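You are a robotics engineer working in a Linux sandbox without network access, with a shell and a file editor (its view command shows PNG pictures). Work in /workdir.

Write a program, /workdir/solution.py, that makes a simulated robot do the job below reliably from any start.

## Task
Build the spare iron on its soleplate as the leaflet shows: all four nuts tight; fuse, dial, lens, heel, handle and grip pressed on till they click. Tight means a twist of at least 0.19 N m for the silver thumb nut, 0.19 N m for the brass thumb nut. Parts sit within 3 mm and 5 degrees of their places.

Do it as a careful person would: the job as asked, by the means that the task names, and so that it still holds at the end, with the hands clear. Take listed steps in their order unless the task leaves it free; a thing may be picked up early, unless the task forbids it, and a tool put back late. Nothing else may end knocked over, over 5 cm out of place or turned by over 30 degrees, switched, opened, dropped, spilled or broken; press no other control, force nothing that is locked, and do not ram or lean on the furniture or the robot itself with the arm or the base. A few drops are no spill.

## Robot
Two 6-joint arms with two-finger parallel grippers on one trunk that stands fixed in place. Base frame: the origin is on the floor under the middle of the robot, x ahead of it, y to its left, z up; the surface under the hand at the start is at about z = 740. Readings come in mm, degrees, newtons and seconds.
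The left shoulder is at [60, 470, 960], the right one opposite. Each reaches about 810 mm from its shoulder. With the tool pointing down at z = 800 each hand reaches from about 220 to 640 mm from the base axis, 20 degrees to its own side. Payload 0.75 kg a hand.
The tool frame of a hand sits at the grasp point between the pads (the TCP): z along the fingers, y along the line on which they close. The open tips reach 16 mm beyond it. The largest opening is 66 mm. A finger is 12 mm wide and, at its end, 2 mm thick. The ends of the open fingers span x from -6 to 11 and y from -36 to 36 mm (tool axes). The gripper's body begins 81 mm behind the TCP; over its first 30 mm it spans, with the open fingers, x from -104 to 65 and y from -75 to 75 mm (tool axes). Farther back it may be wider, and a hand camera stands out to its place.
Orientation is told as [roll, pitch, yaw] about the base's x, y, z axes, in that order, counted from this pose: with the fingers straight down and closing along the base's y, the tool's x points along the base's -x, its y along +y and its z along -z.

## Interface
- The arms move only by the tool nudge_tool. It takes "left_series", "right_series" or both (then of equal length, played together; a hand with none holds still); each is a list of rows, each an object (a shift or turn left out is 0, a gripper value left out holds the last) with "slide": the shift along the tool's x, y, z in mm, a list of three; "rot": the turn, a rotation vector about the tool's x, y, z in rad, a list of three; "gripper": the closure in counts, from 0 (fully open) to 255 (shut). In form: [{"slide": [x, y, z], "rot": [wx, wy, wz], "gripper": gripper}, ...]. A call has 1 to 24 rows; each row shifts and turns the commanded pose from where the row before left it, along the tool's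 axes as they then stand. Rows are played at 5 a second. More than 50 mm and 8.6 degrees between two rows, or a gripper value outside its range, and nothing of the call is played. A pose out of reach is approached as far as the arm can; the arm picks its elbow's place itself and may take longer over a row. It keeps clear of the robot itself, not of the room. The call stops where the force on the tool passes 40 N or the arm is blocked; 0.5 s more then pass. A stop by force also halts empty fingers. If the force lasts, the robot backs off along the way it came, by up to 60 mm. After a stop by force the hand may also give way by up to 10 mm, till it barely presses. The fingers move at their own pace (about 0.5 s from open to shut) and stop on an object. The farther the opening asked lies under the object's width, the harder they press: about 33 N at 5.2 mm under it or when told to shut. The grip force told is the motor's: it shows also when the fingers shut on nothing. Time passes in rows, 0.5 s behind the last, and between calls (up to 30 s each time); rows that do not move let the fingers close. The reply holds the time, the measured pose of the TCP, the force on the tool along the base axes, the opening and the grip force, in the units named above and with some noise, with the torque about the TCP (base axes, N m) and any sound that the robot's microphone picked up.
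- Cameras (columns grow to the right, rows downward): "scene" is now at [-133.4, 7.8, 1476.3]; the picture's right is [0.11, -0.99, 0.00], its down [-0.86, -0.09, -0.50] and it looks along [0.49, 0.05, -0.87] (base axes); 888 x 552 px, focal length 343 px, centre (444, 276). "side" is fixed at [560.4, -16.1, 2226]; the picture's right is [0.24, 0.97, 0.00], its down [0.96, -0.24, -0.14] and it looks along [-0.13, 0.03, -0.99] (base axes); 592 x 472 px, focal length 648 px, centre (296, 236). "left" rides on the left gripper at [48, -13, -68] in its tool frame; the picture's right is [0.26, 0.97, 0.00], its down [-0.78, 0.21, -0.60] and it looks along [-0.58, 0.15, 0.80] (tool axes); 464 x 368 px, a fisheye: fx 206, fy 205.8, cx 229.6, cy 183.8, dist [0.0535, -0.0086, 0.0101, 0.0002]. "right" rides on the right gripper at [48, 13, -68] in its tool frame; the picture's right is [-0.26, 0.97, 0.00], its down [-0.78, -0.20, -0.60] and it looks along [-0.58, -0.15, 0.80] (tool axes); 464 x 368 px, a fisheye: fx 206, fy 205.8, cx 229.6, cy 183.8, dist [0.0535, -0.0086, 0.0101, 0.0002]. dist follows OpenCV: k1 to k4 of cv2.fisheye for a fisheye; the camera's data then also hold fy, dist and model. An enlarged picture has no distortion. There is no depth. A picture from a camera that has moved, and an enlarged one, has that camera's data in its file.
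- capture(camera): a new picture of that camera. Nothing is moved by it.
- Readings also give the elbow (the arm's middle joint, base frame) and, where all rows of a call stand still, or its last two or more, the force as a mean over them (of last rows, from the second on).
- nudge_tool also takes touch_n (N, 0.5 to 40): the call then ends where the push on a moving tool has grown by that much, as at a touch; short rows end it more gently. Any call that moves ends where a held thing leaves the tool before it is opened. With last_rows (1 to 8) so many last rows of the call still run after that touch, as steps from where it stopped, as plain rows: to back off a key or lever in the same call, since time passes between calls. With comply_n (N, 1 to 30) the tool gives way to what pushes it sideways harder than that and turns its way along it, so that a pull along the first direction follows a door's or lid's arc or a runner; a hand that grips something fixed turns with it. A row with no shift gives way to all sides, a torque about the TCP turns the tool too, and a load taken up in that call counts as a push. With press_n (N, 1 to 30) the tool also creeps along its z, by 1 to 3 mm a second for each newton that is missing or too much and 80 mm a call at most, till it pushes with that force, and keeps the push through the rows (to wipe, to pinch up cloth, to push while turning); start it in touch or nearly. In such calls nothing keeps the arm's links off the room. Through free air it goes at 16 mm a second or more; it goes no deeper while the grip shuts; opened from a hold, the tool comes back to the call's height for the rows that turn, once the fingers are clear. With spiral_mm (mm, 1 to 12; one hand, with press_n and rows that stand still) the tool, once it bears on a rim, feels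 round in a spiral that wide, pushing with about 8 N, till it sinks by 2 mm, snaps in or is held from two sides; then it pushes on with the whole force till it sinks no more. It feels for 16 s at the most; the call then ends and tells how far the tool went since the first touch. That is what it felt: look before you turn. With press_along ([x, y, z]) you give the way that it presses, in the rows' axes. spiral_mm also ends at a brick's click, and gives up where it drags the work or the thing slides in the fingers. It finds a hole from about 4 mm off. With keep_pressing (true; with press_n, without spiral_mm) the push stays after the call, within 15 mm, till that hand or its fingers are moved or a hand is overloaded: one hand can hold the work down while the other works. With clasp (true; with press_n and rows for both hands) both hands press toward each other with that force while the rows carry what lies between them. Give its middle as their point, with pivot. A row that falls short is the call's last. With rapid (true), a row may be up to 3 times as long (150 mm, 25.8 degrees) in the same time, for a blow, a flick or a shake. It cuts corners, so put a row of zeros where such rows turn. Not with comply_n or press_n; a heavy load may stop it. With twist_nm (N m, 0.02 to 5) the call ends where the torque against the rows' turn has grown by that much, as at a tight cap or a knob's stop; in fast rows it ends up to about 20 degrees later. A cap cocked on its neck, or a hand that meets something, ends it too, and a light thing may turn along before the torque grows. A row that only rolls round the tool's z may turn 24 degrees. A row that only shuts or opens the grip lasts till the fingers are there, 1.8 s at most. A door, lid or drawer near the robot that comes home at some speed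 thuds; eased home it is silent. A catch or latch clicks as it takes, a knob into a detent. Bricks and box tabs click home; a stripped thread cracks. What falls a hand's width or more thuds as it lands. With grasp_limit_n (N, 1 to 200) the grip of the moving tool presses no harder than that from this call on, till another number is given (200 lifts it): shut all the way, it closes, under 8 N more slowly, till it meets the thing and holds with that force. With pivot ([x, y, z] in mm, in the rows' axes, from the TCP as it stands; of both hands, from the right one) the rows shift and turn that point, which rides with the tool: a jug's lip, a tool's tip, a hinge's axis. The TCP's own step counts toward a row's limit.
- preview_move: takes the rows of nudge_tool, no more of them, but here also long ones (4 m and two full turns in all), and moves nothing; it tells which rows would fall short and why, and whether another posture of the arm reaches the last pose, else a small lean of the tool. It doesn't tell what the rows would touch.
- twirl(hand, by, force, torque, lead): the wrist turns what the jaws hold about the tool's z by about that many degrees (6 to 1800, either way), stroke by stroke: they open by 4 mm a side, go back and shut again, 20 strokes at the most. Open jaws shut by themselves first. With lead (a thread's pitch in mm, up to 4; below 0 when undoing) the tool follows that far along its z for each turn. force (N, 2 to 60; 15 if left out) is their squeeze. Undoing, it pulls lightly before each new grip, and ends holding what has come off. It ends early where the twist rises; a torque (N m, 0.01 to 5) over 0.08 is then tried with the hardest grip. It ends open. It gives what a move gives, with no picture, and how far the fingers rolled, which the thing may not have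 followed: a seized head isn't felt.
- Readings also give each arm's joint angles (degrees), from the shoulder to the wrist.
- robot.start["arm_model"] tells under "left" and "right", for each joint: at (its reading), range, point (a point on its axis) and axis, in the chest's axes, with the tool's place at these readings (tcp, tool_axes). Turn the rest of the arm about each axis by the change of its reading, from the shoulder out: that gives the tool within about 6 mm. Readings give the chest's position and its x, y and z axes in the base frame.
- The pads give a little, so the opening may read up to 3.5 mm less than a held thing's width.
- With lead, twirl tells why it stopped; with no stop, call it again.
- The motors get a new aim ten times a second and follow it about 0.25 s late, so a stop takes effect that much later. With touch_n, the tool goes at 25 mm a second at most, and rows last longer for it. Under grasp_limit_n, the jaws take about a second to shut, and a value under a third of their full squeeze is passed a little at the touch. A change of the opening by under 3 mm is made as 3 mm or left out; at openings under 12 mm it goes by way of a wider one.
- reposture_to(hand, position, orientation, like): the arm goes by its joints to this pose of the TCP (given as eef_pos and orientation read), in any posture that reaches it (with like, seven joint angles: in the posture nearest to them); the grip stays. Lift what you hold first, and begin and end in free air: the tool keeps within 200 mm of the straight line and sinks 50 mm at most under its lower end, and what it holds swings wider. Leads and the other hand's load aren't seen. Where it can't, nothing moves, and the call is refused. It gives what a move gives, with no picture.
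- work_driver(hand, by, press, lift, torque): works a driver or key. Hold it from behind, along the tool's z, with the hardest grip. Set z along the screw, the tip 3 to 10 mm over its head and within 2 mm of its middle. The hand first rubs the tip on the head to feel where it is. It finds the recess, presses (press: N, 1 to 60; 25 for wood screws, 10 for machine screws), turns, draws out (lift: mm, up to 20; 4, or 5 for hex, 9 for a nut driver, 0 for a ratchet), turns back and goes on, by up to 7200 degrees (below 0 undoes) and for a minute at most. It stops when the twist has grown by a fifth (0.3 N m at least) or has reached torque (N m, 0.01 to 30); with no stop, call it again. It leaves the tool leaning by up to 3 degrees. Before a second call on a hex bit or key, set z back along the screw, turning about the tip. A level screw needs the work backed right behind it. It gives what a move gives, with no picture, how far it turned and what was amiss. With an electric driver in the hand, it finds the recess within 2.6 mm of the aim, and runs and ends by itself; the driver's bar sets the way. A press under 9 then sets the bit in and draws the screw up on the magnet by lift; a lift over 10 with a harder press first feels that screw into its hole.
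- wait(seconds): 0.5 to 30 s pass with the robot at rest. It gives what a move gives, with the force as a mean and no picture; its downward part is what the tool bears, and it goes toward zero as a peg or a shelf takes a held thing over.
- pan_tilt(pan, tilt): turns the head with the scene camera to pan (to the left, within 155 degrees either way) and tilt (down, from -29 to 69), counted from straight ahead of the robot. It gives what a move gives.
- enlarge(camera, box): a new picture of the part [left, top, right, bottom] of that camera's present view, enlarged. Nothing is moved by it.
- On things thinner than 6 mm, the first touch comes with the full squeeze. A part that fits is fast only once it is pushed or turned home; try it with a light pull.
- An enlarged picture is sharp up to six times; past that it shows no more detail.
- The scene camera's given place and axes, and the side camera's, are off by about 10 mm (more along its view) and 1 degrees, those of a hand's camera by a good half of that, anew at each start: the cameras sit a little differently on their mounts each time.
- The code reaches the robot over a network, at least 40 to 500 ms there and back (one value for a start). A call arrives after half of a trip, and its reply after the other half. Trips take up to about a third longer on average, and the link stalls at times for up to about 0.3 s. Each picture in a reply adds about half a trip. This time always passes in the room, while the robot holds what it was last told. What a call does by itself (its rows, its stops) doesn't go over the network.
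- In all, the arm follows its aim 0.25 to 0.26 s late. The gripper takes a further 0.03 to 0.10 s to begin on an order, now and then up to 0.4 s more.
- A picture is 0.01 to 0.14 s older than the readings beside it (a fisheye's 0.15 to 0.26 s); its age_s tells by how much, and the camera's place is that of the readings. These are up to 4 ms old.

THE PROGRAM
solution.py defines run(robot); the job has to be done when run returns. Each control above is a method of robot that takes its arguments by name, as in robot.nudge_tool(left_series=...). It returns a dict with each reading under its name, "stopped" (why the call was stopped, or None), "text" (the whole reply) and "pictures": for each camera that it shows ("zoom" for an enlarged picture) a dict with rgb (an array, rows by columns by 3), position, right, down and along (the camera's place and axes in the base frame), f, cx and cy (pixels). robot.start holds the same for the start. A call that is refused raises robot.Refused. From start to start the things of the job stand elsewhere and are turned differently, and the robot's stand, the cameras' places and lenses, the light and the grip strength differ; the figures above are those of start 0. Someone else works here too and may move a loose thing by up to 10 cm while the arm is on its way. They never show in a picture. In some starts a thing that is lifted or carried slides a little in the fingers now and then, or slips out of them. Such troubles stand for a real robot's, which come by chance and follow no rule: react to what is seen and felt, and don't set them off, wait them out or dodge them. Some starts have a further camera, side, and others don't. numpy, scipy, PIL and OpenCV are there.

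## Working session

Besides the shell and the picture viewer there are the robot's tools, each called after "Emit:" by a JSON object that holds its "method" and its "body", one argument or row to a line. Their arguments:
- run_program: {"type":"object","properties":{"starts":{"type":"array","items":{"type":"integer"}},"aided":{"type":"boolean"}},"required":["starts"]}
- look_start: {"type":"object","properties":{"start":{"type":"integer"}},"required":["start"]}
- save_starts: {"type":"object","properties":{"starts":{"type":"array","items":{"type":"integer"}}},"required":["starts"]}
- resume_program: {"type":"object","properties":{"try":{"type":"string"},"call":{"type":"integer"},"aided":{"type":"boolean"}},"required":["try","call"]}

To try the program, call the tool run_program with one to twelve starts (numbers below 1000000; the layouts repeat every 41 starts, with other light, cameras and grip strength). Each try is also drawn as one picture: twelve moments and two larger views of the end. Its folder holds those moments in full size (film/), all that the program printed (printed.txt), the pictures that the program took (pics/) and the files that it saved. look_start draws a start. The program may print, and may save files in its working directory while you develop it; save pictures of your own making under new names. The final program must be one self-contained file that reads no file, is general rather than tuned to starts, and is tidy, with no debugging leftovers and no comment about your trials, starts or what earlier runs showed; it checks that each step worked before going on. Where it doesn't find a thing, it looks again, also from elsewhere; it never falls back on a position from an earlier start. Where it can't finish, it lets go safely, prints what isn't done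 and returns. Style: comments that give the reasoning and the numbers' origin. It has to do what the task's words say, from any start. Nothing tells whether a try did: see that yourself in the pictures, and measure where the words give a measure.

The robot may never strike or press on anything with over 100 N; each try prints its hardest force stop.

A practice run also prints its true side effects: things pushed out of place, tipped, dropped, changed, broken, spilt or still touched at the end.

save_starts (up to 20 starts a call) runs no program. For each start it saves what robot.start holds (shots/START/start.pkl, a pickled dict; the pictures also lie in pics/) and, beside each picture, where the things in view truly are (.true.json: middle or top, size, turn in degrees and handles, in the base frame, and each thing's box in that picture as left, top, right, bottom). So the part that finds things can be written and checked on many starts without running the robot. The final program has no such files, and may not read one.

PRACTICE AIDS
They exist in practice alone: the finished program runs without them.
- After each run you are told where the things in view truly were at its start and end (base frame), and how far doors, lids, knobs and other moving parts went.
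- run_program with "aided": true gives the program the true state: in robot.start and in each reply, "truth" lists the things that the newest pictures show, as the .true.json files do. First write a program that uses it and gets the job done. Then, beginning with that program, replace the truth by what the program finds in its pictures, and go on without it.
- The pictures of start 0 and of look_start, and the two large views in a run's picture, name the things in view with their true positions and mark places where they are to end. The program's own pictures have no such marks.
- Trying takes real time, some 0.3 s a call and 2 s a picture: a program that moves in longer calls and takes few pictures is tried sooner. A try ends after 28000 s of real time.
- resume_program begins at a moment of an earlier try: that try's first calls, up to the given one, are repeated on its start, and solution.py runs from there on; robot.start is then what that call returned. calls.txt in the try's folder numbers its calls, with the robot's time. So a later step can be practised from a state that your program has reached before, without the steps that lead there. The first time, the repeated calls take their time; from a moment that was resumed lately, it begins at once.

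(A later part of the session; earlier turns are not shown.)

```bash
cd /workdir; cat src/50_room* src/55_grasps*
```

```text
# ---------------------------------------------------------------------------------------------------------------------
# Keeping clear of things
# ---------------------------------------------------------------------------------------------------------------------

def near_and_far(shape):
    """A finger's points: close-set near its tip, sparse behind."""
    near, far = shape.cloud(2.0), shape.cloud(7.0)
    return near[near[:, 2] > -10], far[far[:, 2] <= -10]


FINGER_POINTS = [near_and_far(shape) for shape in FINGERS]
# The rail, the camera, the housing opposite it, the motor and the wrist, from the task's figures and from pictures.
BODY_POINTS = np.vstack([shape.cloud(14.0) for shape in (
    box(-19, 19, -75, 75, -99, -72), box(35, 66, -28, 28, -92, -58), box(-104, -45, -23, 23, -135, -83),
    box(-45, 35, -30, 30, -140, -95), box(-38, 38, -35, 35, -235, -140))])


class Room:
    """A map of how high things stand on the table, in cells of 1 mm."""
    LOW, SIZE = np.array([-720, -330]), np.array([1440, 820])

    def __init__(self, items, ground=None):
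        if ground is None:
            self.heights = np.full(self.SIZE, -1, np.float32)  # no place to put things, beyond the table's edges
            (left, right), (front, back) = self.cells(np.reshape(TABLE, (2, 2)).T)
            self.heights[left:right, front:back] = 0
        else:
            self.heights = ground.heights.copy()
        for shape, T in items:
            points = apply(T, shape.cloud(1.5 if shape.radius < 150 else 4.0))
            cells = np.array(self.cells(points))
            low, high = cells.min(1), cells.max(1) + 1
            layer = np.full(high - low + 8, -1, np.float32)
            np.maximum.at(layer, tuple(cells - low[:, None] + 4), points[:, 2])
            layer = cv2.morphologyEx(layer, cv2.MORPH_CLOSE, np.ones((3, 3) if shape.radius < 150 else (7, 7), np.uint8))
            area = self.heights[low[0]:high[0], low[1]:high[1]]
            np.maximum(area, layer[4:-4, 4:-4], out=area)
        self.grown, self.shrunk = {}, {}

    def cells(self, points):
        return tuple(np.clip(np.rint(points[..., k] - self.LOW[k]).astype(np.intp), 0, self.SIZE[k] - 1) for k in (0, 1))

    def top(self, points, margin):
        """The greatest height within so many mm of each point."""
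        if margin not in self.grown:
            form = cv2.MORPH_ELLIPSE if margin < 7 else cv2.MORPH_RECT
            self.grown[margin] = cv2.dilate(self.heights, cv2.getStructuringElement(form, (2 * margin + 1,) * 2))
        return self.grown[margin][self.cells(points)]

    def bottom(self, points, margin):
        """The least height within so many mm of each point."""
        if margin not in self.shrunk:
            self.shrunk[margin] = cv2.erode(self.heights, np.ones((2 * margin + 1,) * 2, np.uint8))
        return self.shrunk[margin][self.cells(points)]

    def is_flat(self, points, margin):
        return self.top(points, margin).max() - self.bottom(points, margin).min() < 0.5

    def gap(self, poses, points, margin):
        """For each pose, how far the lowest of the points stays above whatever is within the margin of it."""
        W = np.swapaxes(poses[..., :3, :3].astype(np.float32) @ points.T.astype(np.float32), -1, -2) + poses[..., None, :3, 3]
        return (W[..., 2] - self.top(W, margin)).min(-1)

    def hand_gap(self, poses, width, margin=2):
        """The same for the hand. Parts behind the fingertips are less well known and get more room."""
        gaps = [self.gap(poses, BODY_POINTS, max(margin, 8)) - 5]
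        for (near, far), way in zip(FINGER_POINTS, (1, -1)):
            out = np.array([0, way * width / 2, 0])
            gaps += [self.gap(poses, near + out, margin), self.gap(poses, far + out, max(margin, 3)) - 2]
        return np.min(gaps, 0)


def raised(arm, q, level):
    """The joint angles with the fingertips lifted to a level by the shoulder, an arc that is always within reach."""
    q = q.copy()
    for _ in range(3):
        rise = max(level - apply(arm.tool(q), TIP)[2], 0) / max(wrist_radius(q), 250)
        q[[1, 4]] += -rise, rise * math.cos(q[3])
        q = np.clip(q, *JOINT_RANGE.T)
    return q


def way_to(arm, goal, room, load, opening):
    """Joint angles on the way to a goal, as low as is safe. load holds a carried thing's points (tool's axes)."""
    best = (-np.inf,)
    for level in (0, 80, 110, 140, 180, 230, 290):
        waypoints = [arm.q, raised(arm, arm.q, level), raised(arm, goal, level), goal]
        poses = arm.tool(arm.timed(waypoints, 60))
        gaps = room.hand_gap(poses, opening, 8)
        if load is not None:
            gaps = np.minimum(gaps, room.gap(poses, load, 8))
        # Near its ends the way may come as close to things as the ends themselves do.
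        tips = poses[:, :3, 3]
        wanted = np.minimum.reduce([gaps[end] + 0.4 * np.linalg.norm(tips - tips[end], axis=1) for end in (0, -1)]).clip(max=25)
        spare = (gaps - wanted).min()
        if spare > best[0] + 1:
            best = spare, waypoints
        if spare > -1:
            break
    return best[1]


def travel(arm, goal, room, load=None, opening=None):
    """Goes by the joints to the goal's angles. With a heavy part, the shoulder can't keep up with more than 85 mm a second."""
    speed = 85 if arm.load > 5 else 230
    stopped = arm.follow(arm.timed(way_to(arm, goal, room, load, arm.width if opening is None else opening), speed), opening)
    if stopped and "force" in stopped:
        raise Trouble(f"the arm was stopped on its way ({stopped})")
    if stopped or arm.adrift or abs(arm.q - goal).max() > rad(1.8):
        arm.regain_command()
        if arm.follow(arm.timed(way_to(arm, goal, room, load, arm.width), 75)):
            raise Trouble("the arm does not get to where it is sent")


def stances(arm, point, distance, leans=(0, 15, 30, 42), above=rad(12)):
    """Tool poses from which the camera sees a point at a distance, just past the fingertips, and their joint angles."""
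    sight = apply(arm.mount @ rot_x(above), (0, 0, distance))
    poses = np.array([pointing((0, 0, 0), rad(heading), rad(lean), rad(roll)) for lean in leans
                      for heading in range(0, 360, 15) for roll in ((0, 90, 180, 270) if lean else (0,))])
    poses[:, :3, 3] = point - poses[:, :3, :3] @ sight
    q = arm.joints(poses)
    within = joint_room(q) > 0
    return poses[within], q[within]


# ---------------------------------------------------------------------------------------------------------------------
# How parts are held, and by which arm. The jig lies at the limit of the arms' reach, so the hands have to lean, and
# a part that no single hold takes from where it lies to where it belongs is set down and taken anew on the way.
# ---------------------------------------------------------------------------------------------------------------------

HOVER = 45.0  # how far above a part the hand looks at it
PLAY, LEAST_PLAY = 8.0, 4.0  # how much wider than a part the fingers pass it: as a rule, and where room is short


class Grasp:
    """A tool pose in a part's axes, the part's width there, a cost, and how much higher it may be taken if need be.
    The fingers come straight down, but where one has to get under the part they slide the last so many mm lengthwise."""

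    def __init__(self, T, width, cost, slack, slide=0.0):
        self.T, self.width, self.cost, self.slack, self.slide = T, width, cost, slack, slide


def pinches(at, width, floor, heading=0, cost=0.0, slack=3.0, depth=4.0, leans=(0, 10, 20, 27, 34, 41, 48, 55), slide=0.0):
    """Grasps about a point that lean either way along a heading (degrees) and close across it. The fingertips go past
    the point by depth, or till their lower corner (5 mm from their middle) is at the floor."""
    grasps = []
    for lean in sorted({way * rad(lean) for lean in leans for way in (1, -1)}):
        past = min(depth, (at[2] - floor - 5 * abs(math.sin(lean))) / max(math.cos(lean), 0.1))
        grasps += [Grasp(pointing(at, rad(heading), lean, roll) @ shift(0, 0, past), width, cost, slack, slide)
                   for roll in (0, math.pi)]
    return grasps


def plate_pinches(floor, slack, places=((-12, 0), (-28, 0.3), (-45, 1.2), (3, 0.8))):
    """Grasps across a plate at places along it, each with a cost. Its sides are parallel behind its middle (x = -10),
    and taper ahead of it."""
    return [grasp for x, cost in places
            for grasp in pinches((x, 0, 3), np.interp(x, (-28, -12, 3), (56.5, 55.8, 54)), floor, cost=cost, slack=slack, depth=7)]


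def wall_pinches():
    """The skirt is too wide for the hand, and is taken by its wall: at either side, or at the rear. Its long sides do
    not show how far along them the fingers are, so the camera has to be on the side of the nearer end."""
    sides = [grasp for x, y, slope, end, cost in ((-35, 48.9, -1.5, -1, 0.1), (-50, 49.1, 0.5, -1, 0), (-75, 48, 4, -1, 0.8),
                                                  (10, 44.3, -12, 1, 0.3), (28, 39.7, -17, 1, 0.2))
             for way in (1, -1) for grasp in pinches((x, way * y, 17), 5.2, 9, way * slope, cost, depth=8)
             if grasp.T[0, 0] * end > 0]
    for grasp in sides:
        grasp.cost += 3 * max(-grasp.T[2, 0], 0) ** 2  # from underneath, the camera only grazes the wall
    return sides + pinches((-98.2, 0, 17), 5.2, 9, 90, 1.5, depth=8)


def hood_pinches():
    """The hood is taken by its ridge. A camera that is low beside it sees little but the hood's end."""
    grasps = [grasp for x, width, cost in ((-22, 56, 0), (-45, 57, 0.6), (-5, 55.5, 0.4))
              for grasp in pinches((x, 0, 22), width, 15, cost=cost, depth=6)]
    for grasp in grasps:
        grasp.cost += 3 * max(-grasp.T[2, 0], 0) ** 2
    return grasps


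class Kind:
    """A kind of part.

    Its twins are the turns that leave it the same, its doubles those that leave its outline much the same, and its
    rests are the ways it can lie. A small part has a body (its sizes along x, y and z, the last negative if it can't be
    taken by its ends) by which it can be held however it lies. Its weight (N) counts only where it makes the arm sag.
    """

    def __init__(self, name, grasps, turns=1, either_end=False, rests=(), body=None, doubles=(), weight=0.0):
        self.name, self.shape, self.grasps, self.round = name, SHAPES[name], grasps, turns > 2
        self.spots, self.weight, self.heavy = SPOTS.get(name, ()), weight, weight > 5
        self.doubles = [turn(np.radians(double), self.shape.middle) for double in doubles]
        ends = [np.eye(4)] + [turn((0, math.pi, 0), self.shape.middle)] * either_end
        self.twins = np.array([rot_z(2 * math.pi * k / turns) @ end for k in range(turns) for end in ends])
        self.rests = [shift(0, 0, -apply(R, self.shape.points)[:, 2].min()) @ R for R in (np.eye(4), *rests)]
        self.leeway = []  # turns out of a rest from which it falls back into that rest
        for rest, axis in itertools.product(self.rests[1:] if body else (), range(3)):
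            if abs(rest[2, axis]) < 0.1 and body[axis] > 0:
                heading = math.degrees(math.atan2(rest[1, axis], rest[0, axis])) + 90
                self.take_lying(rest, (0, 0, abs(body[2]) / 2), body[axis], heading)

    def take_lying(self, rest, at, width, heading, cost=1.0):
        """Adds grasps about a point of the part for when it lies in one of its rests."""
        self.grasps += [Grasp(inv(rest) @ grasp.T, width, cost, 2.0)
                        for grasp in pinches(apply(rest, at), width, 1.5, heading, depth=2)]


def on_side(axis, degrees=90):
    return turn(rad(degrees) * np.eye(3)[axis])


KINDS = {kind.name: kind for kind in (
    # The thin plates lie on rails, which lets the fingertips reach below them.
    Kind("element", plate_pinches(-2.5, 3.4)),
    Kind("insulator", plate_pinches(-2.5, 3.4)),
    # The pressure plate swings in the fingers unless they are near its middle: on its sides, or on its pocket's rim.
    Kind("pressure plate", plate_pinches(1.0, 3.0, ((-11, 0), (-18, 0.7), (-4, 0.7))) + pinches((-10, 0, 11), 33, 8.6, 90, 1.5, 0.7)
         + pinches((-10, 0, 11), 38.6, 8.6, 0, 1.5, 0.7), weight=7.2),
    Kind("silver nut", pinches((0, 0, 5.5), 24.7, 1.5), 24, True, [on_side(1)], (24.7, 24.7, 11)),
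    # Only 6 mm lie between the terminal block's place and the plates, so across its width it is best held high up.
    Kind("terminal block", pinches((0, 0, 7), 48, 2, cost=0.2) + pinches((0, 0, 10), 18, 7.5, 90, 0.6, 1.5), 2,
         rests=[on_side(1), on_side(0)], body=(18, 48, -14), doubles=[(0, 0, 0), (0, 180, 0)]),
    # The thermostat's lowest 5.6 mm go into its pocket.
    Kind("thermostat", pinches((0, 0, 11.5), 31.8, 7, slack=2.0) + pinches((0, 0, 11.5), 25.6, 7, 90, slack=2.0), 2,
         rests=[on_side(1), on_side(0)], body=(25.6, 31.8, -15.8)),
    Kind("spacer", pinches((0, 0, 8.5), 16, 3, depth=2.5), 24, True, [on_side(1)], (16, 16, 17)),
    Kind("fuse", pinches((0, 0, 7), 23.7, 2, depth=2) + pinches((0, 0, 7), 13.7, 2, 90, depth=2), 2,
         rests=[on_side(1), on_side(0), on_side(1, 180)], body=(13.7, 23.7, 13.8),
         doubles=[(0, angle, 0) for angle in (0, 90, 180, 270)]),
    Kind("skirt", wall_pinches()),
    Kind("hood", hood_pinches(), weight=1.5),
    Kind("brass nut", pinches((0, 0, 5.5), 24.7, 1.5), 24, True, [on_side(1)], (24.7, 24.7, 11)),
    # The heel is taken by its lug, by the top of its plate, or by the plate's edges.
    Kind("heel", pinches((-1, 0, 5), 36, 1.2) + pinches((-23.3, 0, 40), 6.6, 25, 90, 1.0, depth=7, slide=25)
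         + pinches((-23.3, 0, 32), 53, -20, 0, 9, depth=9, leans=range(72, 140, 8)),
         rests=[on_side(1, 56.9), on_side(1, -90)]),
    Kind("lens", pinches((0, 0, 5.5), 14, 1.2, slack=2.0, depth=1.5), 24, rests=[on_side(1), on_side(1, 180)],
         body=(14, 14, 13), doubles=[(0, 0, 0), (0, 180, 0)]),
    Kind("dial", [grasp for heading in range(0, 180, 15) for grasp in pinches((0, 0, 6), 39.4, 1.5, heading)],
         doubles=[(0, 0, angle) for angle in range(0, 360, 4)]),
    Kind("handle", [grasp for x, width, cost in ((-12, 33.2, 0), (-27, 33.2, 0.3)) for grasp in pinches(
        (x, 0, 46.4), width, 38, cost=cost, depth=7)]),
    Kind("grip", [grasp for x, width, cost in ((-23, 33.4, 0), (-45, 34, 0.8), (0, 33, 0.8)) for grasp in pinches(
        (x, 0, 4), width, -1.0, cost=cost, slack=2.0, depth=6)]))}
# Between its faces, the terminal block can be taken only beside its pins.
for end in (-17, 17):
    KINDS["terminal block"].take_lying(KINDS["terminal block"].rests[1], (0, end, 7), 14, 90, 2.5)
# The heel can't stand. Set down on its lower edge, it leans over onto its lug, 57 degrees from upright.
del KINDS["heel"].rests[0]
KINDS["heel"].leeway = [turn((0, -rad(angle), 0), np.array([-20, 0, -47.5])) for angle in (15, 30, 45)]


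def strain(arm, poses, above, reserve=2.5):
    """A cost for holding the tool at poses, and a height above them: for leaning, and for joints near their limits.
    Plans keep some degrees in reserve, for the part that does not sit in the hand just as planned."""
    room = np.minimum(joint_room(arm.joints(poses)), joint_room(arm.joints(shift(0, 0, above) @ poses)))
    lean = np.arccos(np.clip(-poses[..., 2, 2], -1, 1))
    cost = 0.6 * (lean / rad(45)) ** 2 + 1.5 * np.maximum(1 - room / rad(15), 0) ** 2
    return np.where((room > rad(reserve - 1)) & (lean < rad(64 - reserve)), cost, np.inf)


def overload(arm, poses):
    """A cost for the torque on the shoulder with the pressure plate in the hand. By the links' weights it goes with
    this sum of the wrist's and the tool's reach, and near 1300 mm the shoulder can hold the arm but no longer raise it."""
    q = arm.joints(poses)
    return (np.maximum(1.15 * wrist_radius(q) + np.linalg.norm(forward(q)[..., :2, 3], axis=-1) - 1170, 0) / 60) ** 2


def needed_rise(room, poses, width, allowed):
    """How much higher than the poses the hand has to stay, with its fingers opened round a part of that width, and a
    cost for that. Rather than rise by more than is allowed, the hand makes do with the least of room."""
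    roomy = np.maximum(0.5 - room.hand_gap(poses, min(width + PLAY, OPEN)), 0)
    if np.all(roomy <= allowed):
        return roomy, 0.15 * roomy
    snug = np.maximum(0.5 - room.hand_gap(poses, width + LEAST_PLAY, 1), allowed)
    return np.minimum(roomy, snug), np.where(roomy > allowed, 2 + 0.15 * snug, 0.15 * roomy)


def skew_between(A, B):
    """The degrees between two poses."""
    return math.degrees(np.linalg.norm(vector_of(inv(A) @ B)))


def berth(grasp, skew):
    """The room that a part takes up between fingers that are so many degrees askew to it."""
    return grasp.width + 0.45 * skew


class Station:
    """A pose at which a part is taken or left, with the cost of doing so for each arm, grasp and twin. The pose may be
    askew to that in which the part lies: the fingers turn it as they shut, or it topples when they open."""

    def __init__(self, kind, T, arms, above, lying=None):
        self.kind, self.T, self.skew = kind, T, 0 if lying is None else skew_between(T, lying)
        self.poses = (T @ kind.twins)[None] @ np.array([grasp.T for grasp in kind.grasps])[:, None]
        self.costs = np.full((len(arms), *self.poses.shape[:2]), np.inf)
        # The fingers must point down and, unless one slides under the part, close along a fairly level line.
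        sliding = np.array([[grasp.slide > 0] for grasp in kind.grasps])
        fair = (-self.poses[..., 2, 2] > 0.45) & (sliding | (abs(self.poses[..., 2, 1]) < 0.6))
        for costs, arm in zip(self.costs, arms):
            costs[fair] = strain(arm, self.poses[fair], above) + 0.08 * self.skew
            if kind.heavy:
                costs[fair] += overload(arm, self.poses[fair])

    def check(self, room, drop=None, lying=None):
        """Rules out what collides. A part may be taken higher by its grasp's slack, and let go of higher by drop."""
        itself = Room([(self.kind.shape, self.T if lying is None else lying)])
        for index, grasp in enumerate(self.kind.grasps):
            tried = np.isfinite(self.costs[:, index]).any(0)
            if tried.any():
                poses, allowed = self.poses[index, tried], grasp.slack if drop is None else drop
                width = berth(grasp, 0 if lying is None else self.skew)
                rises, costs = needed_rise(room, poses, width, allowed)
                good = (rises <= allowed) & (itself.hand_gap(poses @ shift(0, 0, -grasp.slide), min(width + PLAY, OPEN), 0) > -3)
                self.costs[:, index, tried] += np.where(good & (width < OPEN - LEAST_PLAY), costs, np.inf)
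        return self

    def avoid(self, tried):
        """Makes the grasps dearer that are much like one of the poses tried."""
        for T in tried:
            near = np.linalg.norm(self.poses[..., :3, :] @ (*TIP, 1) - apply(T, TIP), axis=-1) < 9
            self.costs += near * (abs(self.poses[..., :3, 1] @ T[:3, 1]) > 0.9) * (0.5 + (self.poses[..., :3, 2] @ T[:3, 2] > 0.97))
        return self


# Places to set a part down, in zones: before the jig, where both arms reach, and on either board.
ZONES = ([[(x + dx, y) for y in (-165, -190, -135) for dx in (0, -20, 20)] for x in (0, -60, 60, -110, 110)]
         + [[(way * x, y) for x in xs for y in (-110, -60, -10, -140, 40)] for way in (1, -1) for xs in ((230, 270), (340, 390, 520))])


def resting_places(kind, room):
    """Poses on free, flat ground: for each rest, heading and zone the first that is."""
    for rest in kind.rests:
        spread = kind.round and abs(rest[2, 2]) > 0.99
        for heading in np.radians([0] if spread else range(0, 360 // (2 if len(kind.twins) == 2 and rest[2, 2] > 0.99 else 1), 20)):
            lying = rot_z(heading) @ rest
            footprint = apply(lying, kind.shape.cloud(6.0)) - apply(lying, kind.shape.middle)
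            for zone in ZONES:
                for x, y in zone:
                    points = footprint + (x, y, 0)
                    level = room.top(points, 12).max()
                    if level < 9 and room.bottom(points, 12).min() > level - 0.5:
                        yield shift(*((x, y) - apply(lying, kind.shape.middle)[:2]), level) @ lying
                        break


def releases(kind, T):
    """The poses in which a part can be let go of so as to lie at T."""
    def lowest(S):
        return apply(S, kind.shape.points)[:, 2].min()

    return [T] + [T @ leeway for leeway in kind.leeway if lowest(T @ leeway) > lowest(T) - 0.5]


class Route:
    """The first leg of a part's way: the arm, its grasp, the turn that the shutting fingers give the part, the tool's
    pose in the part's axes after that, and the resting place that the part is taken to, unless that is its home."""

    def __init__(self, cost, arm, grasp, part, starts, target):
        start = min(starts, key=lambda station: station.costs[arm, grasp].min())
        self.cost, self.arm, self.grasp, self.target = cost, arm, part.kind.grasps[grasp], target
        self.skew, self.width = inv(part.T) @ start.T, berth(self.grasp, start.skew)
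        self.hold = part.kind.twins[start.costs[arm, grasp].argmin()] @ self.grasp.T


def plan(part, arms, room, tried, goal=None):
    """The cheapest way for a part to a goal (a station), over up to three stops, or just up. None if there is none.
    It keeps away from tool poses that were tried before."""
    kind, stop_cost = part.kind, 3.0  # every regrasp takes time and can fail
    holding = np.array([grasp.cost for grasp in kind.grasps])
    last = np.zeros((len(arms), len(holding))) if goal is None else goal.costs.min(2)
    starts, stops, checked = [], None, set()

    def least(stations):
        return np.min([station.costs.min(2) for station in stations], 0)

    def best(onward):
        return np.unravel_index((first + onward).argmin(), first.shape)

    for skews in ((0,), (15, -15, 30, -30)) if np.isfinite(last).any() else ():
        starts += [Station(kind, turn(rad(skew) * UP, part.middle()) @ part.T, arms, HOVER, part.T).check(room, lying=part.T)
                   .avoid(tried) for skew in skews]
        first = least(starts) + holding
        if (first + last).min() < first.min() + last.min() + stop_cost:
            return Route((first + last).min(), *best(last), part, starts, None)
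        if stops is None:
            stops = [[Station(kind, T, arms, HOVER, rest) for T in releases(kind, rest)] for rest in resting_places(kind, room)]
            takes, leaves = (np.reshape([least(stop[:count]) for stop in stops], (-1, *last.shape)) for count in (1, None))
        while True:
            # onward[arm, grasp] is the cost of the rest of the way while holding the part so; via is the next stop.
            onward, via, holds = last, np.full(last.shape, -1), None
            for _ in range(3 if stops else 0):
                taking = (takes + holding + onward).reshape(len(stops), -1)
                holds, through = taking.argmin(1), leaves + taking.min(1)[:, None, None] + stop_cost
                via, onward = np.where(through.min(0) < onward, through.argmin(0), via), np.minimum(onward, through.min(0))
            if not np.isfinite((first + onward).min()):
                break
            hold, way = best(onward), []
            while via[hold] >= 0 and len(way) < 4:
                way.append(via[hold])
                hold = np.unravel_index(holds[way[-1]], last.shape)
            if checked.issuperset(way):
                return Route((first + onward).min(), *best(onward), part, starts, stops[way[0]][0].T if way else None)
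            # Collisions take long to check, so only stops that would be used are checked.
            for k in set(way) - checked:
                leaves[k], takes[k] = least([station.check(room) for station in stops[k]]), least(stops[k][:1])
                checked.add(k)
    return None


SHOVE = 50.0  # how far the fingertips go when they shove a part


def shoves(cloud, inward):
    """Spots on a part (given as points) and level directions in which to push there, those first that take it farthest
    inward. A finger slips on a side that it meets at over 28 degrees, and a push off the middle mostly turns the part."""
    middle, options = cloud.mean(0), []
    for angle in np.radians(range(-70, 71, 10)):
        way = rot_z(angle)[:3, :3] @ inward
        along, lanes = (cloud - middle) @ way, np.rint((cloud - middle) @ np.cross(UP, way) / 5)
        firsts = [np.where(lanes == lane, along, np.inf).argmin() for lane in np.unique(lanes)]
        for before, k, after in zip(firsts, firsts[1:], firsts[2:]):
            if max(abs(along[[before, after]] - along[k])) < 5 * math.tan(rad(28)) + 0.5:
                options.append((math.cos(angle) / (1 + (5 * lanes[k]) ** 2 / cloud[:, :2].var(0).sum()), cloud[k].copy(), way))
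    return [option[1:] for option in sorted(options, key=lambda option: -option[0])]
```

```bash
cd /workdir; cat src/60_survey* src/20_models* src/25_parts*
```

```text
# ---------------------------------------------------------------------------------------------------------------------
# Finding the parts
# ---------------------------------------------------------------------------------------------------------------------

def plan_view(views, low, high, scale=1.7):
    """Joins views taken from one place into a picture that looks straight down, at scale pixels to a mm of table."""
    eye = views[0].T[:3, 3]
    xs, ys = np.arange(low[0], high[0], 1 / scale), np.arange(high[1], low[1], -1 / scale)
    rgb, seen = np.zeros((len(ys), len(xs), 3), np.uint8), np.zeros((len(ys), len(xs)), bool)
    for top in range(0, len(ys), 100):
        X, Y = np.meshgrid(xs, ys[top:top + 100])
        # The views differ only in what they crop and enlarge. They fade out toward their borders, hiding the seams.
        P = apply(inv(views[0].T), np.dstack([X, Y, 0 * X]))
        total, weights = 0, 1e-6
        for view in views:
            p = view.pixels(P).astype(np.float32)
            fade = np.clip(np.minimum(p, view.size - 1 - p).min(2, keepdims=True) / 40, 0, 1)
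            total, weights = total + fade * cv2.remap(view.rgb, p, None, cv2.INTER_CUBIC), weights + fade
        rgb[top:top + 100], seen[top:top + 100] = np.rint(total / weights), weights[..., 0] > 0.1
    joined = View({"rgb": rgb, "position": eye, "right": (1, 0, 0), "down": (0, -1, 0), "along": (0, 0, -1), "f": scale * eye[2],
                   "cx": (eye[0] - xs[0]) * scale + 0.5, "cy": (ys[0] - eye[1]) * scale + 0.5}, views[0].gains)
    joined.seen = seen
    return joined


def spot_evidence(views, kind, T, screens):
    """Adds up how much darker than their surroundings a part's spots are. Each that is not counts against."""
    evidence = 0.0
    for view, (spot, radius) in itertools.product(views, kind.spots):
        S = T @ spot
        if S[:3, 2] @ unit(view.T[:3, 3] - S[:3, 3]) > 0.2 and not screened(view, apply(inv(view.T), [S[:3, 3]]), screens)[0]:
            inner, outer = (view.colours(view.project(apply(S, ring(circle(r, n=12), 0)))[None])[0]
                            for r in (0.55 * radius, 1.3 * radius + 1))
            inner, outer = np.percentile(inner, 25, axis=0), np.median(outer, 0)  # light may fall into one side of a hole
            evidence += np.clip(((outer - inner) / (outer + 15)).max(), 0, 0.4) / 0.2 - 1
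    return evidence


def tell_apart(views, kind, found, screens, loyalty=0.0):
    """Chooses by the part's spots between a fitted pose and its doubles. Where no spot shows, loyalty speaks for the
    pose as it was, and after that most parts stand upright."""
    fits = []
    for double in sorted(kind.doubles, key=lambda D: -spot_evidence(views, kind, found.T @ D, screens))[:4]:
        other = fit(views, kind.shape, found.T @ double, doubt(1.5, 3), screens, (4, 3))
        other.evidence = spot_evidence(views, kind, other.T, screens)
        liking = 0.5 * (other.T[2, 2] > 0.7) + loyalty * np.allclose(double, np.eye(4))
        fits.append((0.3 * other.merit + other.evidence + liking, other))
    return max(fits, key=lambda pair: pair[0])[1] if fits else found


class Part:
    """A part at pose T, as seen from a place. Near an edge of the ground it may be tilted, and higher or lower along
    the line of sight."""

    def __init__(self, kind, T, ground, eye):
        self.kind, self.name, self.shape, self.T = kind, kind.name, kind.shape, T
        self.doubt = doubt((2.5, 2.5, 0.7), (2, 2, 6))
        if not ground.is_flat(self.points(), 8):
            sight = np.append(4 * unit(eye - self.middle()), np.zeros(3))
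            self.doubt = doubt((2.5, 2.5, 1), 7) + np.outer(sight, sight)
        self.fitted = False  # whether it is on its guides
        self.examined = False  # whether a hand's camera has seen it
        self.studied = False  # whether it is known on which side its holes are

    def points(self):
        return apply(self.T, self.shape.points)

    def middle(self):
        return apply(self.T, self.shape.middle)


class Trial:
    """Fits parts to a view without knowing how they lie."""
    SURE, LIKELY = 0.55, 0.36  # shares of a part's edges; chance fits reach about 0.3

    def __init__(self, view, scene, screens):
        self.view, self.scene, self.screens = view, scene, list(screens)

    def seated(self, shape, T):
        """Slides a pose along the line of sight to the lowest place at which the part does not sink into the ground."""
        points, ground = apply(T, shape.cloud(shape.radius // 12 + 2)), self.scene.ground
        ray = apply(T, shape.middle) - self.view.T[:3, 3]
        rise = -points[:, 2].min()
        for _ in range(24):
            moved = points + ray * rise / ray[2]
            sunk = (ground.bottom(moved, 2) - moved[:, 2]).max()
            if sunk < 0.3:
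                break
            rise += min(sunk, 4)
        return shift(ray * rise / ray[2]) @ T

    def poses_at(self, kind, at, tilt):
        """Poses worth trying at a point: each way to lie at each heading, or upright and tilted to eight sides."""
        shape = kind.shape
        leans = [turn(rad(angle) * np.array([math.cos(a), math.sin(a), 0])) for a in np.arange(8) * math.pi / 4
                 for angle in ((14,) if shape.radius > 25 else (20, 38))] if tilt else [np.eye(4)]
        for rest in kind.rests[:1] if tilt else kind.rests:
            spun = (kind.round or len(kind.doubles) > 4) and abs(rest[2, 2]) > 0.99
            stride = (10 if shape.radius > 40 else 15) * (2 if tilt else 1)
            for heading, lean in itertools.product([0] if spun else range(0, 360, stride), leans):
                yield self.seated(shape, shift(at) @ lean @ rot_z(rad(heading)) @ pose(rest[:3, :3]) @ shift(-shape.middle))
        post = self.scene.boards[1] @ shift(HEEL_POST)
        if kind.name == "heel" and angle_between(post[:3, 3] - self.view.T[:3, 3], at - self.view.T[:3, 3]) < 60 / self.distance(at):
            yield from (post @ rot_z(rad(heading)) for heading in range(0, 360, 10))

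    def distance(self, at):
        return np.linalg.norm(at - self.view.T[:3, 3])

    def best_of(self, shape, poses):
        """Slides each pose's outline over the view, and fits the eight that lie best."""
        view, tried = self.view, []
        for T in poses:
            edges, middle = Edges(view, shape, T, self.screens[:1], 140), apply(T, shape.middle)
            per_mm = view.f[0] / (middle - view.T[:3, 3]).dot(view.T[:3, 2])
            large = shape.radius * per_mm > 60
            if len(edges) > 15:
                for score, slid in edges.best_shifts((0.6 * shape.radius + 6) * per_mm, *((3.0, 2) if large else (1.5, 1)), keep=2):
                    tried.append((score, large, shift(view.on_level(view.project(middle) + slid, middle[2]) - middle) @ T))
        fits = [fit([view], shape, T, doubt((4, 4, 1), 8), self.screens, (9, 5, 3) if large else (4, 3))
                for _, large, T in sorted(tried, key=lambda entry: -entry[0])[:8]]
        for found in fits:
            found.merit += 0.4 * (found.T[2, 2] > 0.7)  # most parts stand upright
        return max(fits, key=lambda candidate: candidate.merit, default=Fit(np.eye(4)))

    def try_at(self, kind, at, thorough=False):
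        """The best fit of a kind of part near a point. A small part on uneven ground is also tried tilted."""
        view, shape = self.view, kind.shape
        best = self.best_of(shape, self.poses_at(kind, at, False))
        uneven = not self.scene.ground.is_flat(apply(best.T, shape.points), 3)
        if uneven and (thorough or best.support > self.LIKELY and shape.radius < 25):
            best = max(best, self.best_of(shape, self.poses_at(kind, at, True)), key=lambda candidate: candidate.merit)
        if best.support > self.LIKELY and shape.radius > 40:  # it may have locked onto the wrong edge of a thin wall
            found = locate([view], shape, self.seated(shape, best.T), doubt((2, 2, 1), 2), self.screens, 3, 0.8)
            best = max(best, found, key=lambda candidate: candidate.support)
        return tell_apart([view], kind, best, self.screens) if best.support > self.LIKELY else best


class Search(Trial):
    """Looks for parts in a plan view: their outlines are tried where their paint stands out from the ground."""
    SHRINK = 2

    def __init__(self, view, scene, blinds=()):
        super().__init__(view, scene, [*blinds, *scene.screens()])
        self.per_mm = view.f[0] / view.T[2, 3] / self.SHRINK
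        self.colours = np.ascontiguousarray(view.smooth[::self.SHRINK, ::self.SHRINK])
        top, jig, wood, self.taken = np.zeros((4, *self.colours.shape[:2]), np.float32)
        self.cover(top, box(*TABLE, -1, 0), np.eye(4), 1, 0)
        top = cv2.erode(top * view.seen[::self.SHRINK, ::self.SHRINK], np.ones((7, 7)))
        self.cover(jig, STAND, np.eye(4), 1)
        for shape, T in zip(BOARDS + RACKS, scene.boards * 2):
            self.cover(wood, shape, T, 1, 0)
        for shape, T in [(LEAFLET, scene.leaflet), *((part.shape, part.T) for part in scene.parts), *blinds]:
            self.cover(self.taken, shape, T, 1, 8 if shape is LEAFLET else 2)
        # The edges of the furniture and of known parts must not speak for another part.
        view.novel = cv2.erode(view.seen.astype(np.float32), np.ones((9, 9)))
        view.novel *= cv2.resize(1 - 0.8 * cv2.erode(self.taken, np.ones((5, 5))), view.size.tolist())
        for shape, T in (*zip(BOARDS + RACKS + PEGS, scene.boards * 3), (STAND, np.eye(4)), (box(*TABLE, -25, 0), np.eye(4))):
            for p in Edges(view, shape, T, count=3000).p:
                cv2.circle(view.novel, np.rint(p).astype(int), 3, 0.3, -1)
        # On a board, whatever is not wood stands out. On the bare table it takes a tint, a lighter grey, or sharp
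        # edges that run in several directions, unlike those of a shadow.
        grey, tint = self.colours.mean(2), np.linalg.norm(chroma(self.colours), axis=2)
        bare = top * (1 - jig) * (1 - wood) * (1 - self.taken) * (tint < 0.06) + 1e-4
        size = (int(45 * self.per_mm),) * 2
        lighter = grey * cv2.blur(bare, size) / cv2.blur((grey + 1) * bare, size) - 1
        self.odd = np.maximum.reduce([tint / 0.05 - 1, lighter / 0.08 - 1, self.corners(grey)]).clip(0, 1)
        self.odd = np.where(wood > 0, 1 - self.like(WOOD, 0.5), self.odd) * top * (1 - 0.6 * jig) * (1 - self.taken)

    def corners(self, grey):
        """From 0 to 0.7, how strongly edges that stand out from the picture's grain run in several directions."""
        detail = np.log(grey + 20) - np.log(cv2.GaussianBlur(grey, (0, 0), 1.5) + 20)
        gx, gy = (cv2.Sobel(detail, cv2.CV_32F, dx, 1 - dx, scale=0.125) for dx in (1, 0))
        power = gx * gx + gy * gy + 1e-12
        grain = cv2.medianBlur((np.sqrt(power) * 5000).clip(0, 255).astype(np.uint8), 51) / np.float32(5000)
        strength = (np.sqrt(power) / (0.003 + 2.5 * grain) - 1).clip(0, 1)
        strength *= (self.view.novel[::self.SHRINK, ::self.SHRINK] == 1) * (1 - self.taken)
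        whole, c, s = (cv2.GaussianBlur(strength * a, (0, 0), 5 * self.per_mm)
                       for a in (1, (gx * gx - gy * gy) / power, 2 * gx * gy / power))
        return np.minimum(4 * (whole - np.hypot(c, s)), 0.7)

    def like(self, paint, strict):
        return likeness(self.colours, (np.array(paint) * (1, 1, strict, 1, 1)).astype(np.float32))

    def cover(self, image, shape, T, value, grow=2):
        """Fills a shape's silhouette, and so many pixels round it, in one of the shrunk images."""
        corners = np.rint(self.view.project(apply(T, shape.triangles)) / self.SHRINK).clip(-3e4, 3e4).astype(np.int32)
        for triangle in corners:
            cv2.fillConvexPoly(image, triangle, value)
        cv2.polylines(image, list(corners), True, value, 2 * grow + 1)

    def leads(self, kind, count):
        """Points at which a part of this kind may lie, the likeliest first."""
        paint = kind.shape.paints[0]
        like = self.like(paint, 0.4 if paint[2] < 0.2 else 0.7) * self.odd
        radius = kind.shape.radius * self.per_mm
        score = cv2.GaussianBlur(like, (0, 0), 0.4 * radius) - 0.5 * cv2.blur(like, (int(4 * radius),) * 2)
        for _ in range(count):
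            y, x = np.unravel_index(score.argmax(), score.shape)
            if score[y, x] < 0.03:
                return
            yield self.view.on_level(np.array([x, y], float) * self.SHRINK, 15)
            cv2.circle(score, (int(x), int(y)), int(min(radius + 9 * self.per_mm, 40 * self.per_mm)), -1, -1)

    def filling(self, kind, T):
        """How much of a part's silhouette stands out from the ground, and is not taken by another part."""
        x, y = np.rint(self.view.project(apply(T, kind.shape.cloud(4.0))) / self.SHRINK).astype(int).T
        return self.odd[y.clip(0, len(self.odd) - 1), x.clip(0, self.odd.shape[1] - 1)].mean()

    def accept(self, kind, found):
        part = Part(kind, self.seated(kind.shape, found.T), self.scene.ground, self.view.T[:3, 3])
        part.found = found; part.fill = self.filling(kind, found.T)  # DEV
        self.scene.parts.append(part)
        self.screens.append((part.shape, part.T))
        self.cover(self.odd, part.shape, part.T, 0)

    def find(self, kinds):
        """Looks for a part of each of the kinds, and returns the kinds of those that it did not find.

        Plain cases are settled first, beginning with large and colourful parts, for bits of which the others could be
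        taken. That leaves fewer leads for the rest, which are then tried tilted too, and of those the best fits win.
        """
        left, fits = sorted(kinds, key=lambda kind: (kind.shape.paints[0, 2] < 0.2, -kind.shape.radius)), []
        for thorough in (False, True):
            for kind in dict.fromkeys(left):
                for at in self.leads(kind, 4 + left.count(kind)):
                    found = self.try_at(kind, at, thorough)
                    if found.support > self.SURE and self.filling(kind, found.T) > 0.3:
                        self.accept(kind, found)
                        left.remove(kind)
                        if kind not in left:
                            break
                    elif found.support > self.LIKELY and not self.scene.refuted(kind, found.T):
                        fits.append((kind, found))
        for kind, found in sorted(fits, key=lambda pair: -pair[1].support * min(self.filling(pair[0], pair[1].T), 0.5)):
            if kind in left and self.filling(kind, found.T) > 0.15:
                self.accept(kind, found)
                left.remove(kind)
        return left


class Scene:
    """What stands where on the table."""
    WHOLE = np.array([-610, -240]), np.array([610, 390])

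    def __init__(self, head):
        self.head, self.parts, self.forgotten = head, [], []
        self.boards = [np.eye(4), np.eye(4)]
        self.bench = self.leaflet = self.ground = self.fixed = None
        self.stand = STAND  # the jig with the soleplate, and the large parts that hide them once they are on

    def survey(self, kinds):
        """Brings the map up to date, and looks for one more part of each of the kinds. Returns those not found."""
        view, boards, eye = self.overview(*self.WHOLE), self.boards, self.head.wide.T
        self.place_furniture(view)
        unsure = []
        for part in self.loose():
            side = int(part.middle()[0] > 0)
            moves = self.boards[side] @ inv(boards[side]), self.head.wide.T @ inv(eye)  # with its board, or with the table
            supports = [fit([view], part.shape, move @ part.T, doubt(1, 2), self.screens(part), (4, 3)).support for move in moves]
            part.T = moves[np.argmax(supports)] @ part.T
            unsure += [part] * (max(supports) < 0.45)
        self.parts = [part for part in self.parts if part not in unsure]
        left = Search(view, self).find([*kinds, *(part.kind for part in unsure)])
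        note("survey", "", [part.name for part in unsure], [kind.name for kind in left], *(six(T)[:2] for T in self.boards))
        for part in unsure:  # a part that can't be made out is taken to be where it was, till a hand has a look
            if part.kind in left:
                left.remove(part.kind)
                self.parts.append(part)
        return left

    def place_furniture(self, view):
        """The jig and the boards are loose. Each is fitted to the picture, and then the camera to all of them."""
        for _ in range(3):
            jig, *boards = (locate([view], shape, T, doubt((8, 8, 0.01), (0.001, 0.001, 2)), self.screens(), 6, 0.6).T
                            for shape, T in zip((STAND, *BOARDS), (np.eye(4), *self.boards)))
            self.boards = [inv(jig) @ T for T in boards]
            self.bench = sum((shape.moved(T) for shape, T in zip(BOARDS, self.boards)), STAND)
            found = fit([view], self.bench, jig, doubt(4, 0.4), self.screens(), count=1500)
            view.T, self.head.wide.T = inv(found.T) @ view.T, inv(found.T) @ self.head.wide.T
        leaflets = [shift(0, 182, 0) @ rot_z(rad(heading)) for heading in range(-9, 10, 3)]
        for stray in ((30, 12, 0.1), (2, 2, 0.1)):  # its printed frame, 8 mm inside its edge, can be taken for that edge
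            self.leaflet = max((locate([self.head.wide, view], LEAFLET, T, doubt(stray, (0.1, 0.1, 2)), tries=1, enough=0.6)
                                for T in leaflets), key=lambda candidate: candidate.support).T
            leaflets = [self.leaflet @ shift(x, y, 0) for x in (-8, 0, 8) for y in (-5, 0, 5)]
        self.map_heights()

    def map_heights(self):
        """ground is what parts can lie on, and fixed is all that stays where it is."""
        self.ground = Room([(STAND, np.eye(4)), *zip(BOARDS + RACKS, self.boards * 2),
                            *((part.shape, part.T) for part in self.parts if part.fitted)])
        self.fixed = Room([(TRAYS, np.eye(4)), (LEAFLET, self.leaflet), *zip(PEGS, self.boards)], self.ground)

    def overview(self, low, high):
        """A plan view of a part of the table, from enlarged tiles of the head camera's picture."""
        wide, width = self.head.wide, 160  # 5.5 times enlarged
        grid = np.dstack(np.meshgrid(*np.linspace(low, high, 40).T, [0])).reshape(-1, 3)
        p = np.clip(wide.project(grid), 0, wide.size)
        tile = wide.size * width / wide.size[0]
        tiles = []
        for y in spread_over(p[:, 1], tile[1]):
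            row = p[abs(p[:, 1] - y) < tile[1] / 2 + 3]
            tiles += [self.head.enlarge(np.array([x, y]), width) for x in spread_over(row[:, 0], tile[0])]
        return plan_view(tiles, low, high)

    def loose(self):
        return [part for part in self.parts if not part.fitted]

    def forget(self, part):
        self.parts.remove(part)
        self.forgotten.append(part)

    def refuted(self, kind, T):
        """Whether such a part has already been sought there in vain."""
        return any(part.kind is kind and np.linalg.norm(part.middle() - apply(T, kind.shape.middle)) < 6 for part in self.forgotten)

    def room(self, *without):
        return Room([(part.shape, part.T) for part in self.parts if part not in without], self.fixed)

    def screens(self, without=None):
        return [(part.shape, part.T) for part in self.parts if part is not without] + list(zip(RACKS, self.boards))


def spread_over(values, width, overlap=6):
    """The middles of as few overlapping stretches of that width as cover the values."""
    low, high = values.min(), values.max()
    count = math.ceil((high - low - overlap) / (width - overlap))
    return np.linspace(low + width / 2, high - width / 2, count) if count > 1 else [(low + high) / 2]


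# ---------------------------------------------------------------------------------------------------------------------
# The bench, the parts and the hand. Sizes were measured by fitting these shapes to enlarged pictures.
# ---------------------------------------------------------------------------------------------------------------------

# A paint is its chroma (see chroma()), how far that may stray, and its darkest and brightest grey level.
BLACK = (0.0, 0.0, 0.15, 0, 75)
STEEL = (0.0, 0.0, 0.07, 25, 255)
WOOD = (0.18, -0.28, 0.07, 35, 255)
SLATE = (-0.085, 0.125, 0.05, 20, 170)
GRAPHITE = (-0.03, 0.06, 0.07, 0, 130)
CHARCOAL = (-0.01, 0.08, 0.12, 0, 90)
WHITE = (0.0, 0.0, 0.13, 35, 255)
SILVER = (-0.01, 0.02, 0.13, 30, 255)
CREAM = (0.055, -0.135, 0.1, 35, 255)
BROWN = (0.45, -0.4, 0.13, 20, 255)
BRASS = (0.33, -0.72, 0.2, 25, 255)
ORANGE = (0.9, -0.55, 0.25, 25, 255)
RED = (1.5, -0.05, 0.35, 15, 255)
BLUE = (-0.3, 0.85, 0.3, 10, 255)
TEAL = (-1.05, 0.03, 0.35, 10, 255)

# The bench's axes: the origin lies on the table under the jig's middle, x points to the iron's nose, z up.
TABLE_Z = 740.0
BOARD_TOP, SOLE_TOP = 8.0, 25.8
STUDS = (-50.0, 30.0)
STUD_TOP = 84.2
STUD = [(3.9, SOLE_TOP), (3.9, 48.8), (2.85, 50.3), (2.85, 82.7), (1.75, STUD_TOP)]
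PIN = [(2.35, SOLE_TOP), (2.35, 33.2), (1.35, 35.2)]
# The boards' and the jig's edges are rounded, and seem to lie 0.4 mm inside them.
JIG = (prism(rectangle(-128.5, 126.8, -79.55, 79.55), 0.7, 13.5).painted(SLATE)
       + prism(hull(-112.9, 120.8, (59.3, 64.3, 59.15, 39.55, 1.3)), 13.5, 19.1).painted(GRAPHITE))
SOLE = (prism(hull(-99.9, 98.1, (47.3, 51.25, 47.25, 31.7, 1.3)), 19.1, 19.8)
        + prism(hull(-94.3, 88.5, (41.8, 45.55, 41.85, 27.75, 0.7)), 19.8, SOLE_TOP)
        + lathe(STUD, STUDS[0], 0, 12) + lathe(STUD, STUDS[1], 0, 12)
        + lathe(PIN, -82, -18, 8) + lathe(PIN, -82, 18, 8)).painted(STEEL)
BOARDS = (box(-455.4, -156.1, -184.9, 144.8, 0.7, 7.65).painted(WOOD), box(154.3, 453.6, -184.9, 144.8, 0.7, 7.65).painted(WOOD))
STAND = JIG + SOLE
BENCH = STAND + BOARDS[0] + BOARDS[1]
# What stands on the boards: rails for the grip and the plates, and the heel's post; pegs for the spacers and the heel.
RAILS = [box(x - 4, x + 4, y - half, y + half, 8, 16) for x in (-390.7, -325.3)
         for y, half in ((-155.5, 16), (-78.5, 23.5), (9, 23.5), (96, 23.5))]
RACKS = sum(RAILS[1:], RAILS[0]).painted(WOOD), box(403.5, 429.5, 72, 107, 8, 56.2).painted(WOOD)
HEEL_POST = np.array([419.2, 89.4, 56.2])
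PEGS = peg(2.7, 8, 16, -250.5, -35) + peg(2.7, 8, 16, -190.5, -35), peg(3.5, 56.2, 63, *HEEL_POST[:2])
TABLE = (-600, 600, -232, 313)
# Behind the table's free part stand trays of cloths, and between them an A3 leaflet leans back by 30 degrees.
TRAYS = box(-700, 700, 313, 345, 0, 70) + box(-700, 700, 345, 480, 0, 150)
LEAFLET = (box(-210, 210, 0, 297, -3, 0) + mark(rectangle(-202, 202, 9, 262), 0)).moved(shift(0, 0, 2) @ rot_x(rad(60))).painted(WHITE)

TIP = np.array([3.5, 0.0, 16.0])  # the middle of the fingertips' edges, in the tool's axes
OPEN = 66.0


def finger(way):
    """The finger on one side of the shut hand: a tapered blade, the roll on the camera's side and the slide's block."""
    def span(inner, outer):
        return sorted((way * inner, way * outer))

    blade = loft(*(ring(rectangle(-1.7 - 0.355 * back, 8.4 + 0.19 * back, *span(0.1 * back, thick)), TIP[2] - back)
                   for back, thick in ((71.7, 25), (51, 22.7), (26, 12), (0, 1.1))), crease=60)
    roll = prism(circle(9.6, 16.8, 50.1, 16), *span(6.3, 25)).moved(rot_x(rad(-90)))
    return (blade + roll + prism(rectangle(-18.7, 18.7, *span(6.8, 25)), -76, -55.7)).painted(BLACK)


FINGERS = finger(1), finger(-1)


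def fingers(width):
    return FINGERS[0].moved(shift(0, width / 2, 0)) + FINGERS[1].moved(shift(0, -width / 2, 0))


def boat(rear, tip, half_width):
    return hull(rear, tip, np.array([0.922, 1, 0.921, 0.615, 0.02]) * half_width)


def plate(thickness):
    holes = (STUDS[0], 0), (STUDS[1], 0)
    return (prism(hull(-67, 69.8, (27.9, 28.3, 27.2, 20.3, 1.2)), 0, thickness)
            + rims(4.6, thickness, *holes) + rims(4.6, 0, *holes, facing=-1))


def bored(radius, height, bore):
    return lathe([(radius, 0), (radius, height)]) + rims(bore, height, (0, 0)) + rims(bore, 0, (0, 0), facing=-1)


def arch(x, half_width, height):
    """A section of the grip: half of a superellipse."""
    a = np.linspace(0, math.pi, 13)
    return np.column_stack([x + 0 * a, half_width * np.sign(np.cos(a)) * abs(np.cos(a)) ** 0.7, height * abs(np.sin(a)) ** 0.7])


# The outline that the handle's bar and the grip share, as x, half width and the grip's height.
BAR = np.array([(-103.1, 12, 10.2), (-99.2, 17.1, 12), (-60, 17.5, 12), (-40, 16.3, 12), (-22.7, 15.4, 12), (10, 16.4, 12),
                (34.8, 16.4, 12), (43.4, 12.1, 10.1), (49, 4, 5.7)])
POCKET = rectangle(-26.5, 6.5, -19.3, 19.3), rectangle(-23.5, 3.5, -16.6, 16.6)
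RIDGE = hull(-99.7, 82.9, (25, 26, 25.8, 24.1, 17.2, 0.5))
LEG = [(18.7, 0), (18.2, 13), (16.2, 20), (14.5, 28), (15.5, 42.6)]
SCREWS = rims(2.8, 9.4, (-7, -9), (-7, 0), (-7, 9)).moved(rot_y(rad(90)))
SHAPES = {
    "element": plate(4).painted(BROWN),
    "insulator": plate(4).painted(WHITE),
    "pressure plate": (plate(8) + loft(ring(POCKET[0], 8), ring(POCKET[0], 13.6), ring(POCKET[1], 13.6),
                                       ring(POCKET[1], 8), tube=True)).painted(CHARCOAL),
    "silver nut": bored(12.35, 11, 4.3).painted(SILVER),
    "terminal block": ((box(-9, 9, -24, 24, 0, 14) + rims(3, 14, (0, -18), (0, 18))
                        + rims(3, 0, (0, -18), (0, 18), facing=-1)).painted(WHITE)
                       + (peg(2, 14, 19.7, 0, -6, 0.8) + peg(2, 14, 19.7, 0, 6, 0.8)
                          + SCREWS + SCREWS.moved(rot_z(math.pi))).painted(BRASS)),
    "thermostat": (box(-12.8, 12.8, -15.9, 15.9, 0, 15.8).painted(BLUE) + prism(circle(5.4, n=12), 15.8, 18).painted(SILVER)
                   + peg(3, 18, 41).painted(BRASS)),
    "spacer": bored(8, 17, 3.5).painted(WHITE),
    "fuse": (box(-6.85, 6.85, -11.85, 11.85, 0.1, 13.9) + rims(2.5, 0, (0, -6), (0, 6), facing=-1)).painted(RED),
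    "skirt": loft(ring(boat(-101.5, 100, 52.2), 0), ring(boat(-101.1, 100.3, 51.7), 12.5), ring(boat(-99.7, 95.9, 50.45), 25),
                  ring(boat(-95.7, 89.1, 46.45), 25), ring(boat(-95.4, 89.8, 46.6), 0), tube=True).painted(TEAL),
    "hood": (loft(ring(boat(-100.7, 95.7, 50), 0), ring(boat(-100, 90.4, 45.2), 8), ring(boat(-99.8, 87, 37), 12.4),
                  ring(boat(-99.6, 82.8, 26), 13.2), crease=50) + prism(RIDGE, 13.2, 29)
             + rims(3.55, 29, (STUDS[0], 0), (STUDS[1], 0)) + rims(4.65, 29, (-10, 0))
             + peg(4, 29, 38, -85.1) + peg(2.5, 29, 35.5, 62.3)).painted(CREAM),
    "brass nut": bored(12.35, 11, 3.3).painted(BRASS),
    "heel": (prism(mirrored([(-47.5, 45.1), (-35.2, 46.7), (15.5, 27.3), (43.3, 20.8), (49.6, 14.7)]), 20, 26.6)
             .moved(rot_y(rad(-90))) + box(-20, 11, -18, 18, 0, 9) + rims(4.5, 9, (0, 0))
             + rims(4.5, 0, (0, 0), facing=-1)).painted(TEAL),
    "lens": (lathe([(7, 0), (7, 8), (5.6, 11.9), (3.2, 13)], n=20, crease=50) + rims(3, 0, (0, 0), facing=-1)).painted(ORANGE),
    "dial": (lathe([(19.7, 0), (19.7, 12)], n=32) + rims(2, 12, (10.8, 0)) + rims(3.4, 0, (0, 0), facing=-1)
             + rims(1.1, 12, (0, -10.8), (-9.4, 0), (-12.2, 0), (-2.9, 10.8), (0, 10.8), (2.9, 10.8))).painted(CREAM),
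    "handle": (prism(mirrored(BAR[:, :2]), 42.6, 50.2) + lathe(LEG, STUDS[0], 0, 16, crease=50) + lathe(LEG, STUDS[1], 0, 16, crease=50)
               + peg(2.9, 50.2, 55.4, -66.1) + peg(2.9, 50.2, 55.4, 18.9)).painted(CREAM),
    "grip": loft(*(arch(*section) for section in BAR), crease=50).painted(TEAL),
}
# Holes, pins and dots (a pose whose z faces out, and a radius) by which to tell poses whose outlines are alike.
SPOTS = {"fuse": [(shift(0, y, 0) @ rot_x(math.pi), 2.5) for y in (-6, 6)],
         "terminal block": [(shift(0, y, 15), 2.5) for y in (-6, 6)],
         "lens": [(rot_x(math.pi), 3)],
         "dial": [(shift(x, y, 12), 1.1) for x, y in ((0, -10.8), (-9.4, 0), (-12.2, 0), (-2.9, 10.8), (0, 10.8), (2.9, 10.8))]}
```

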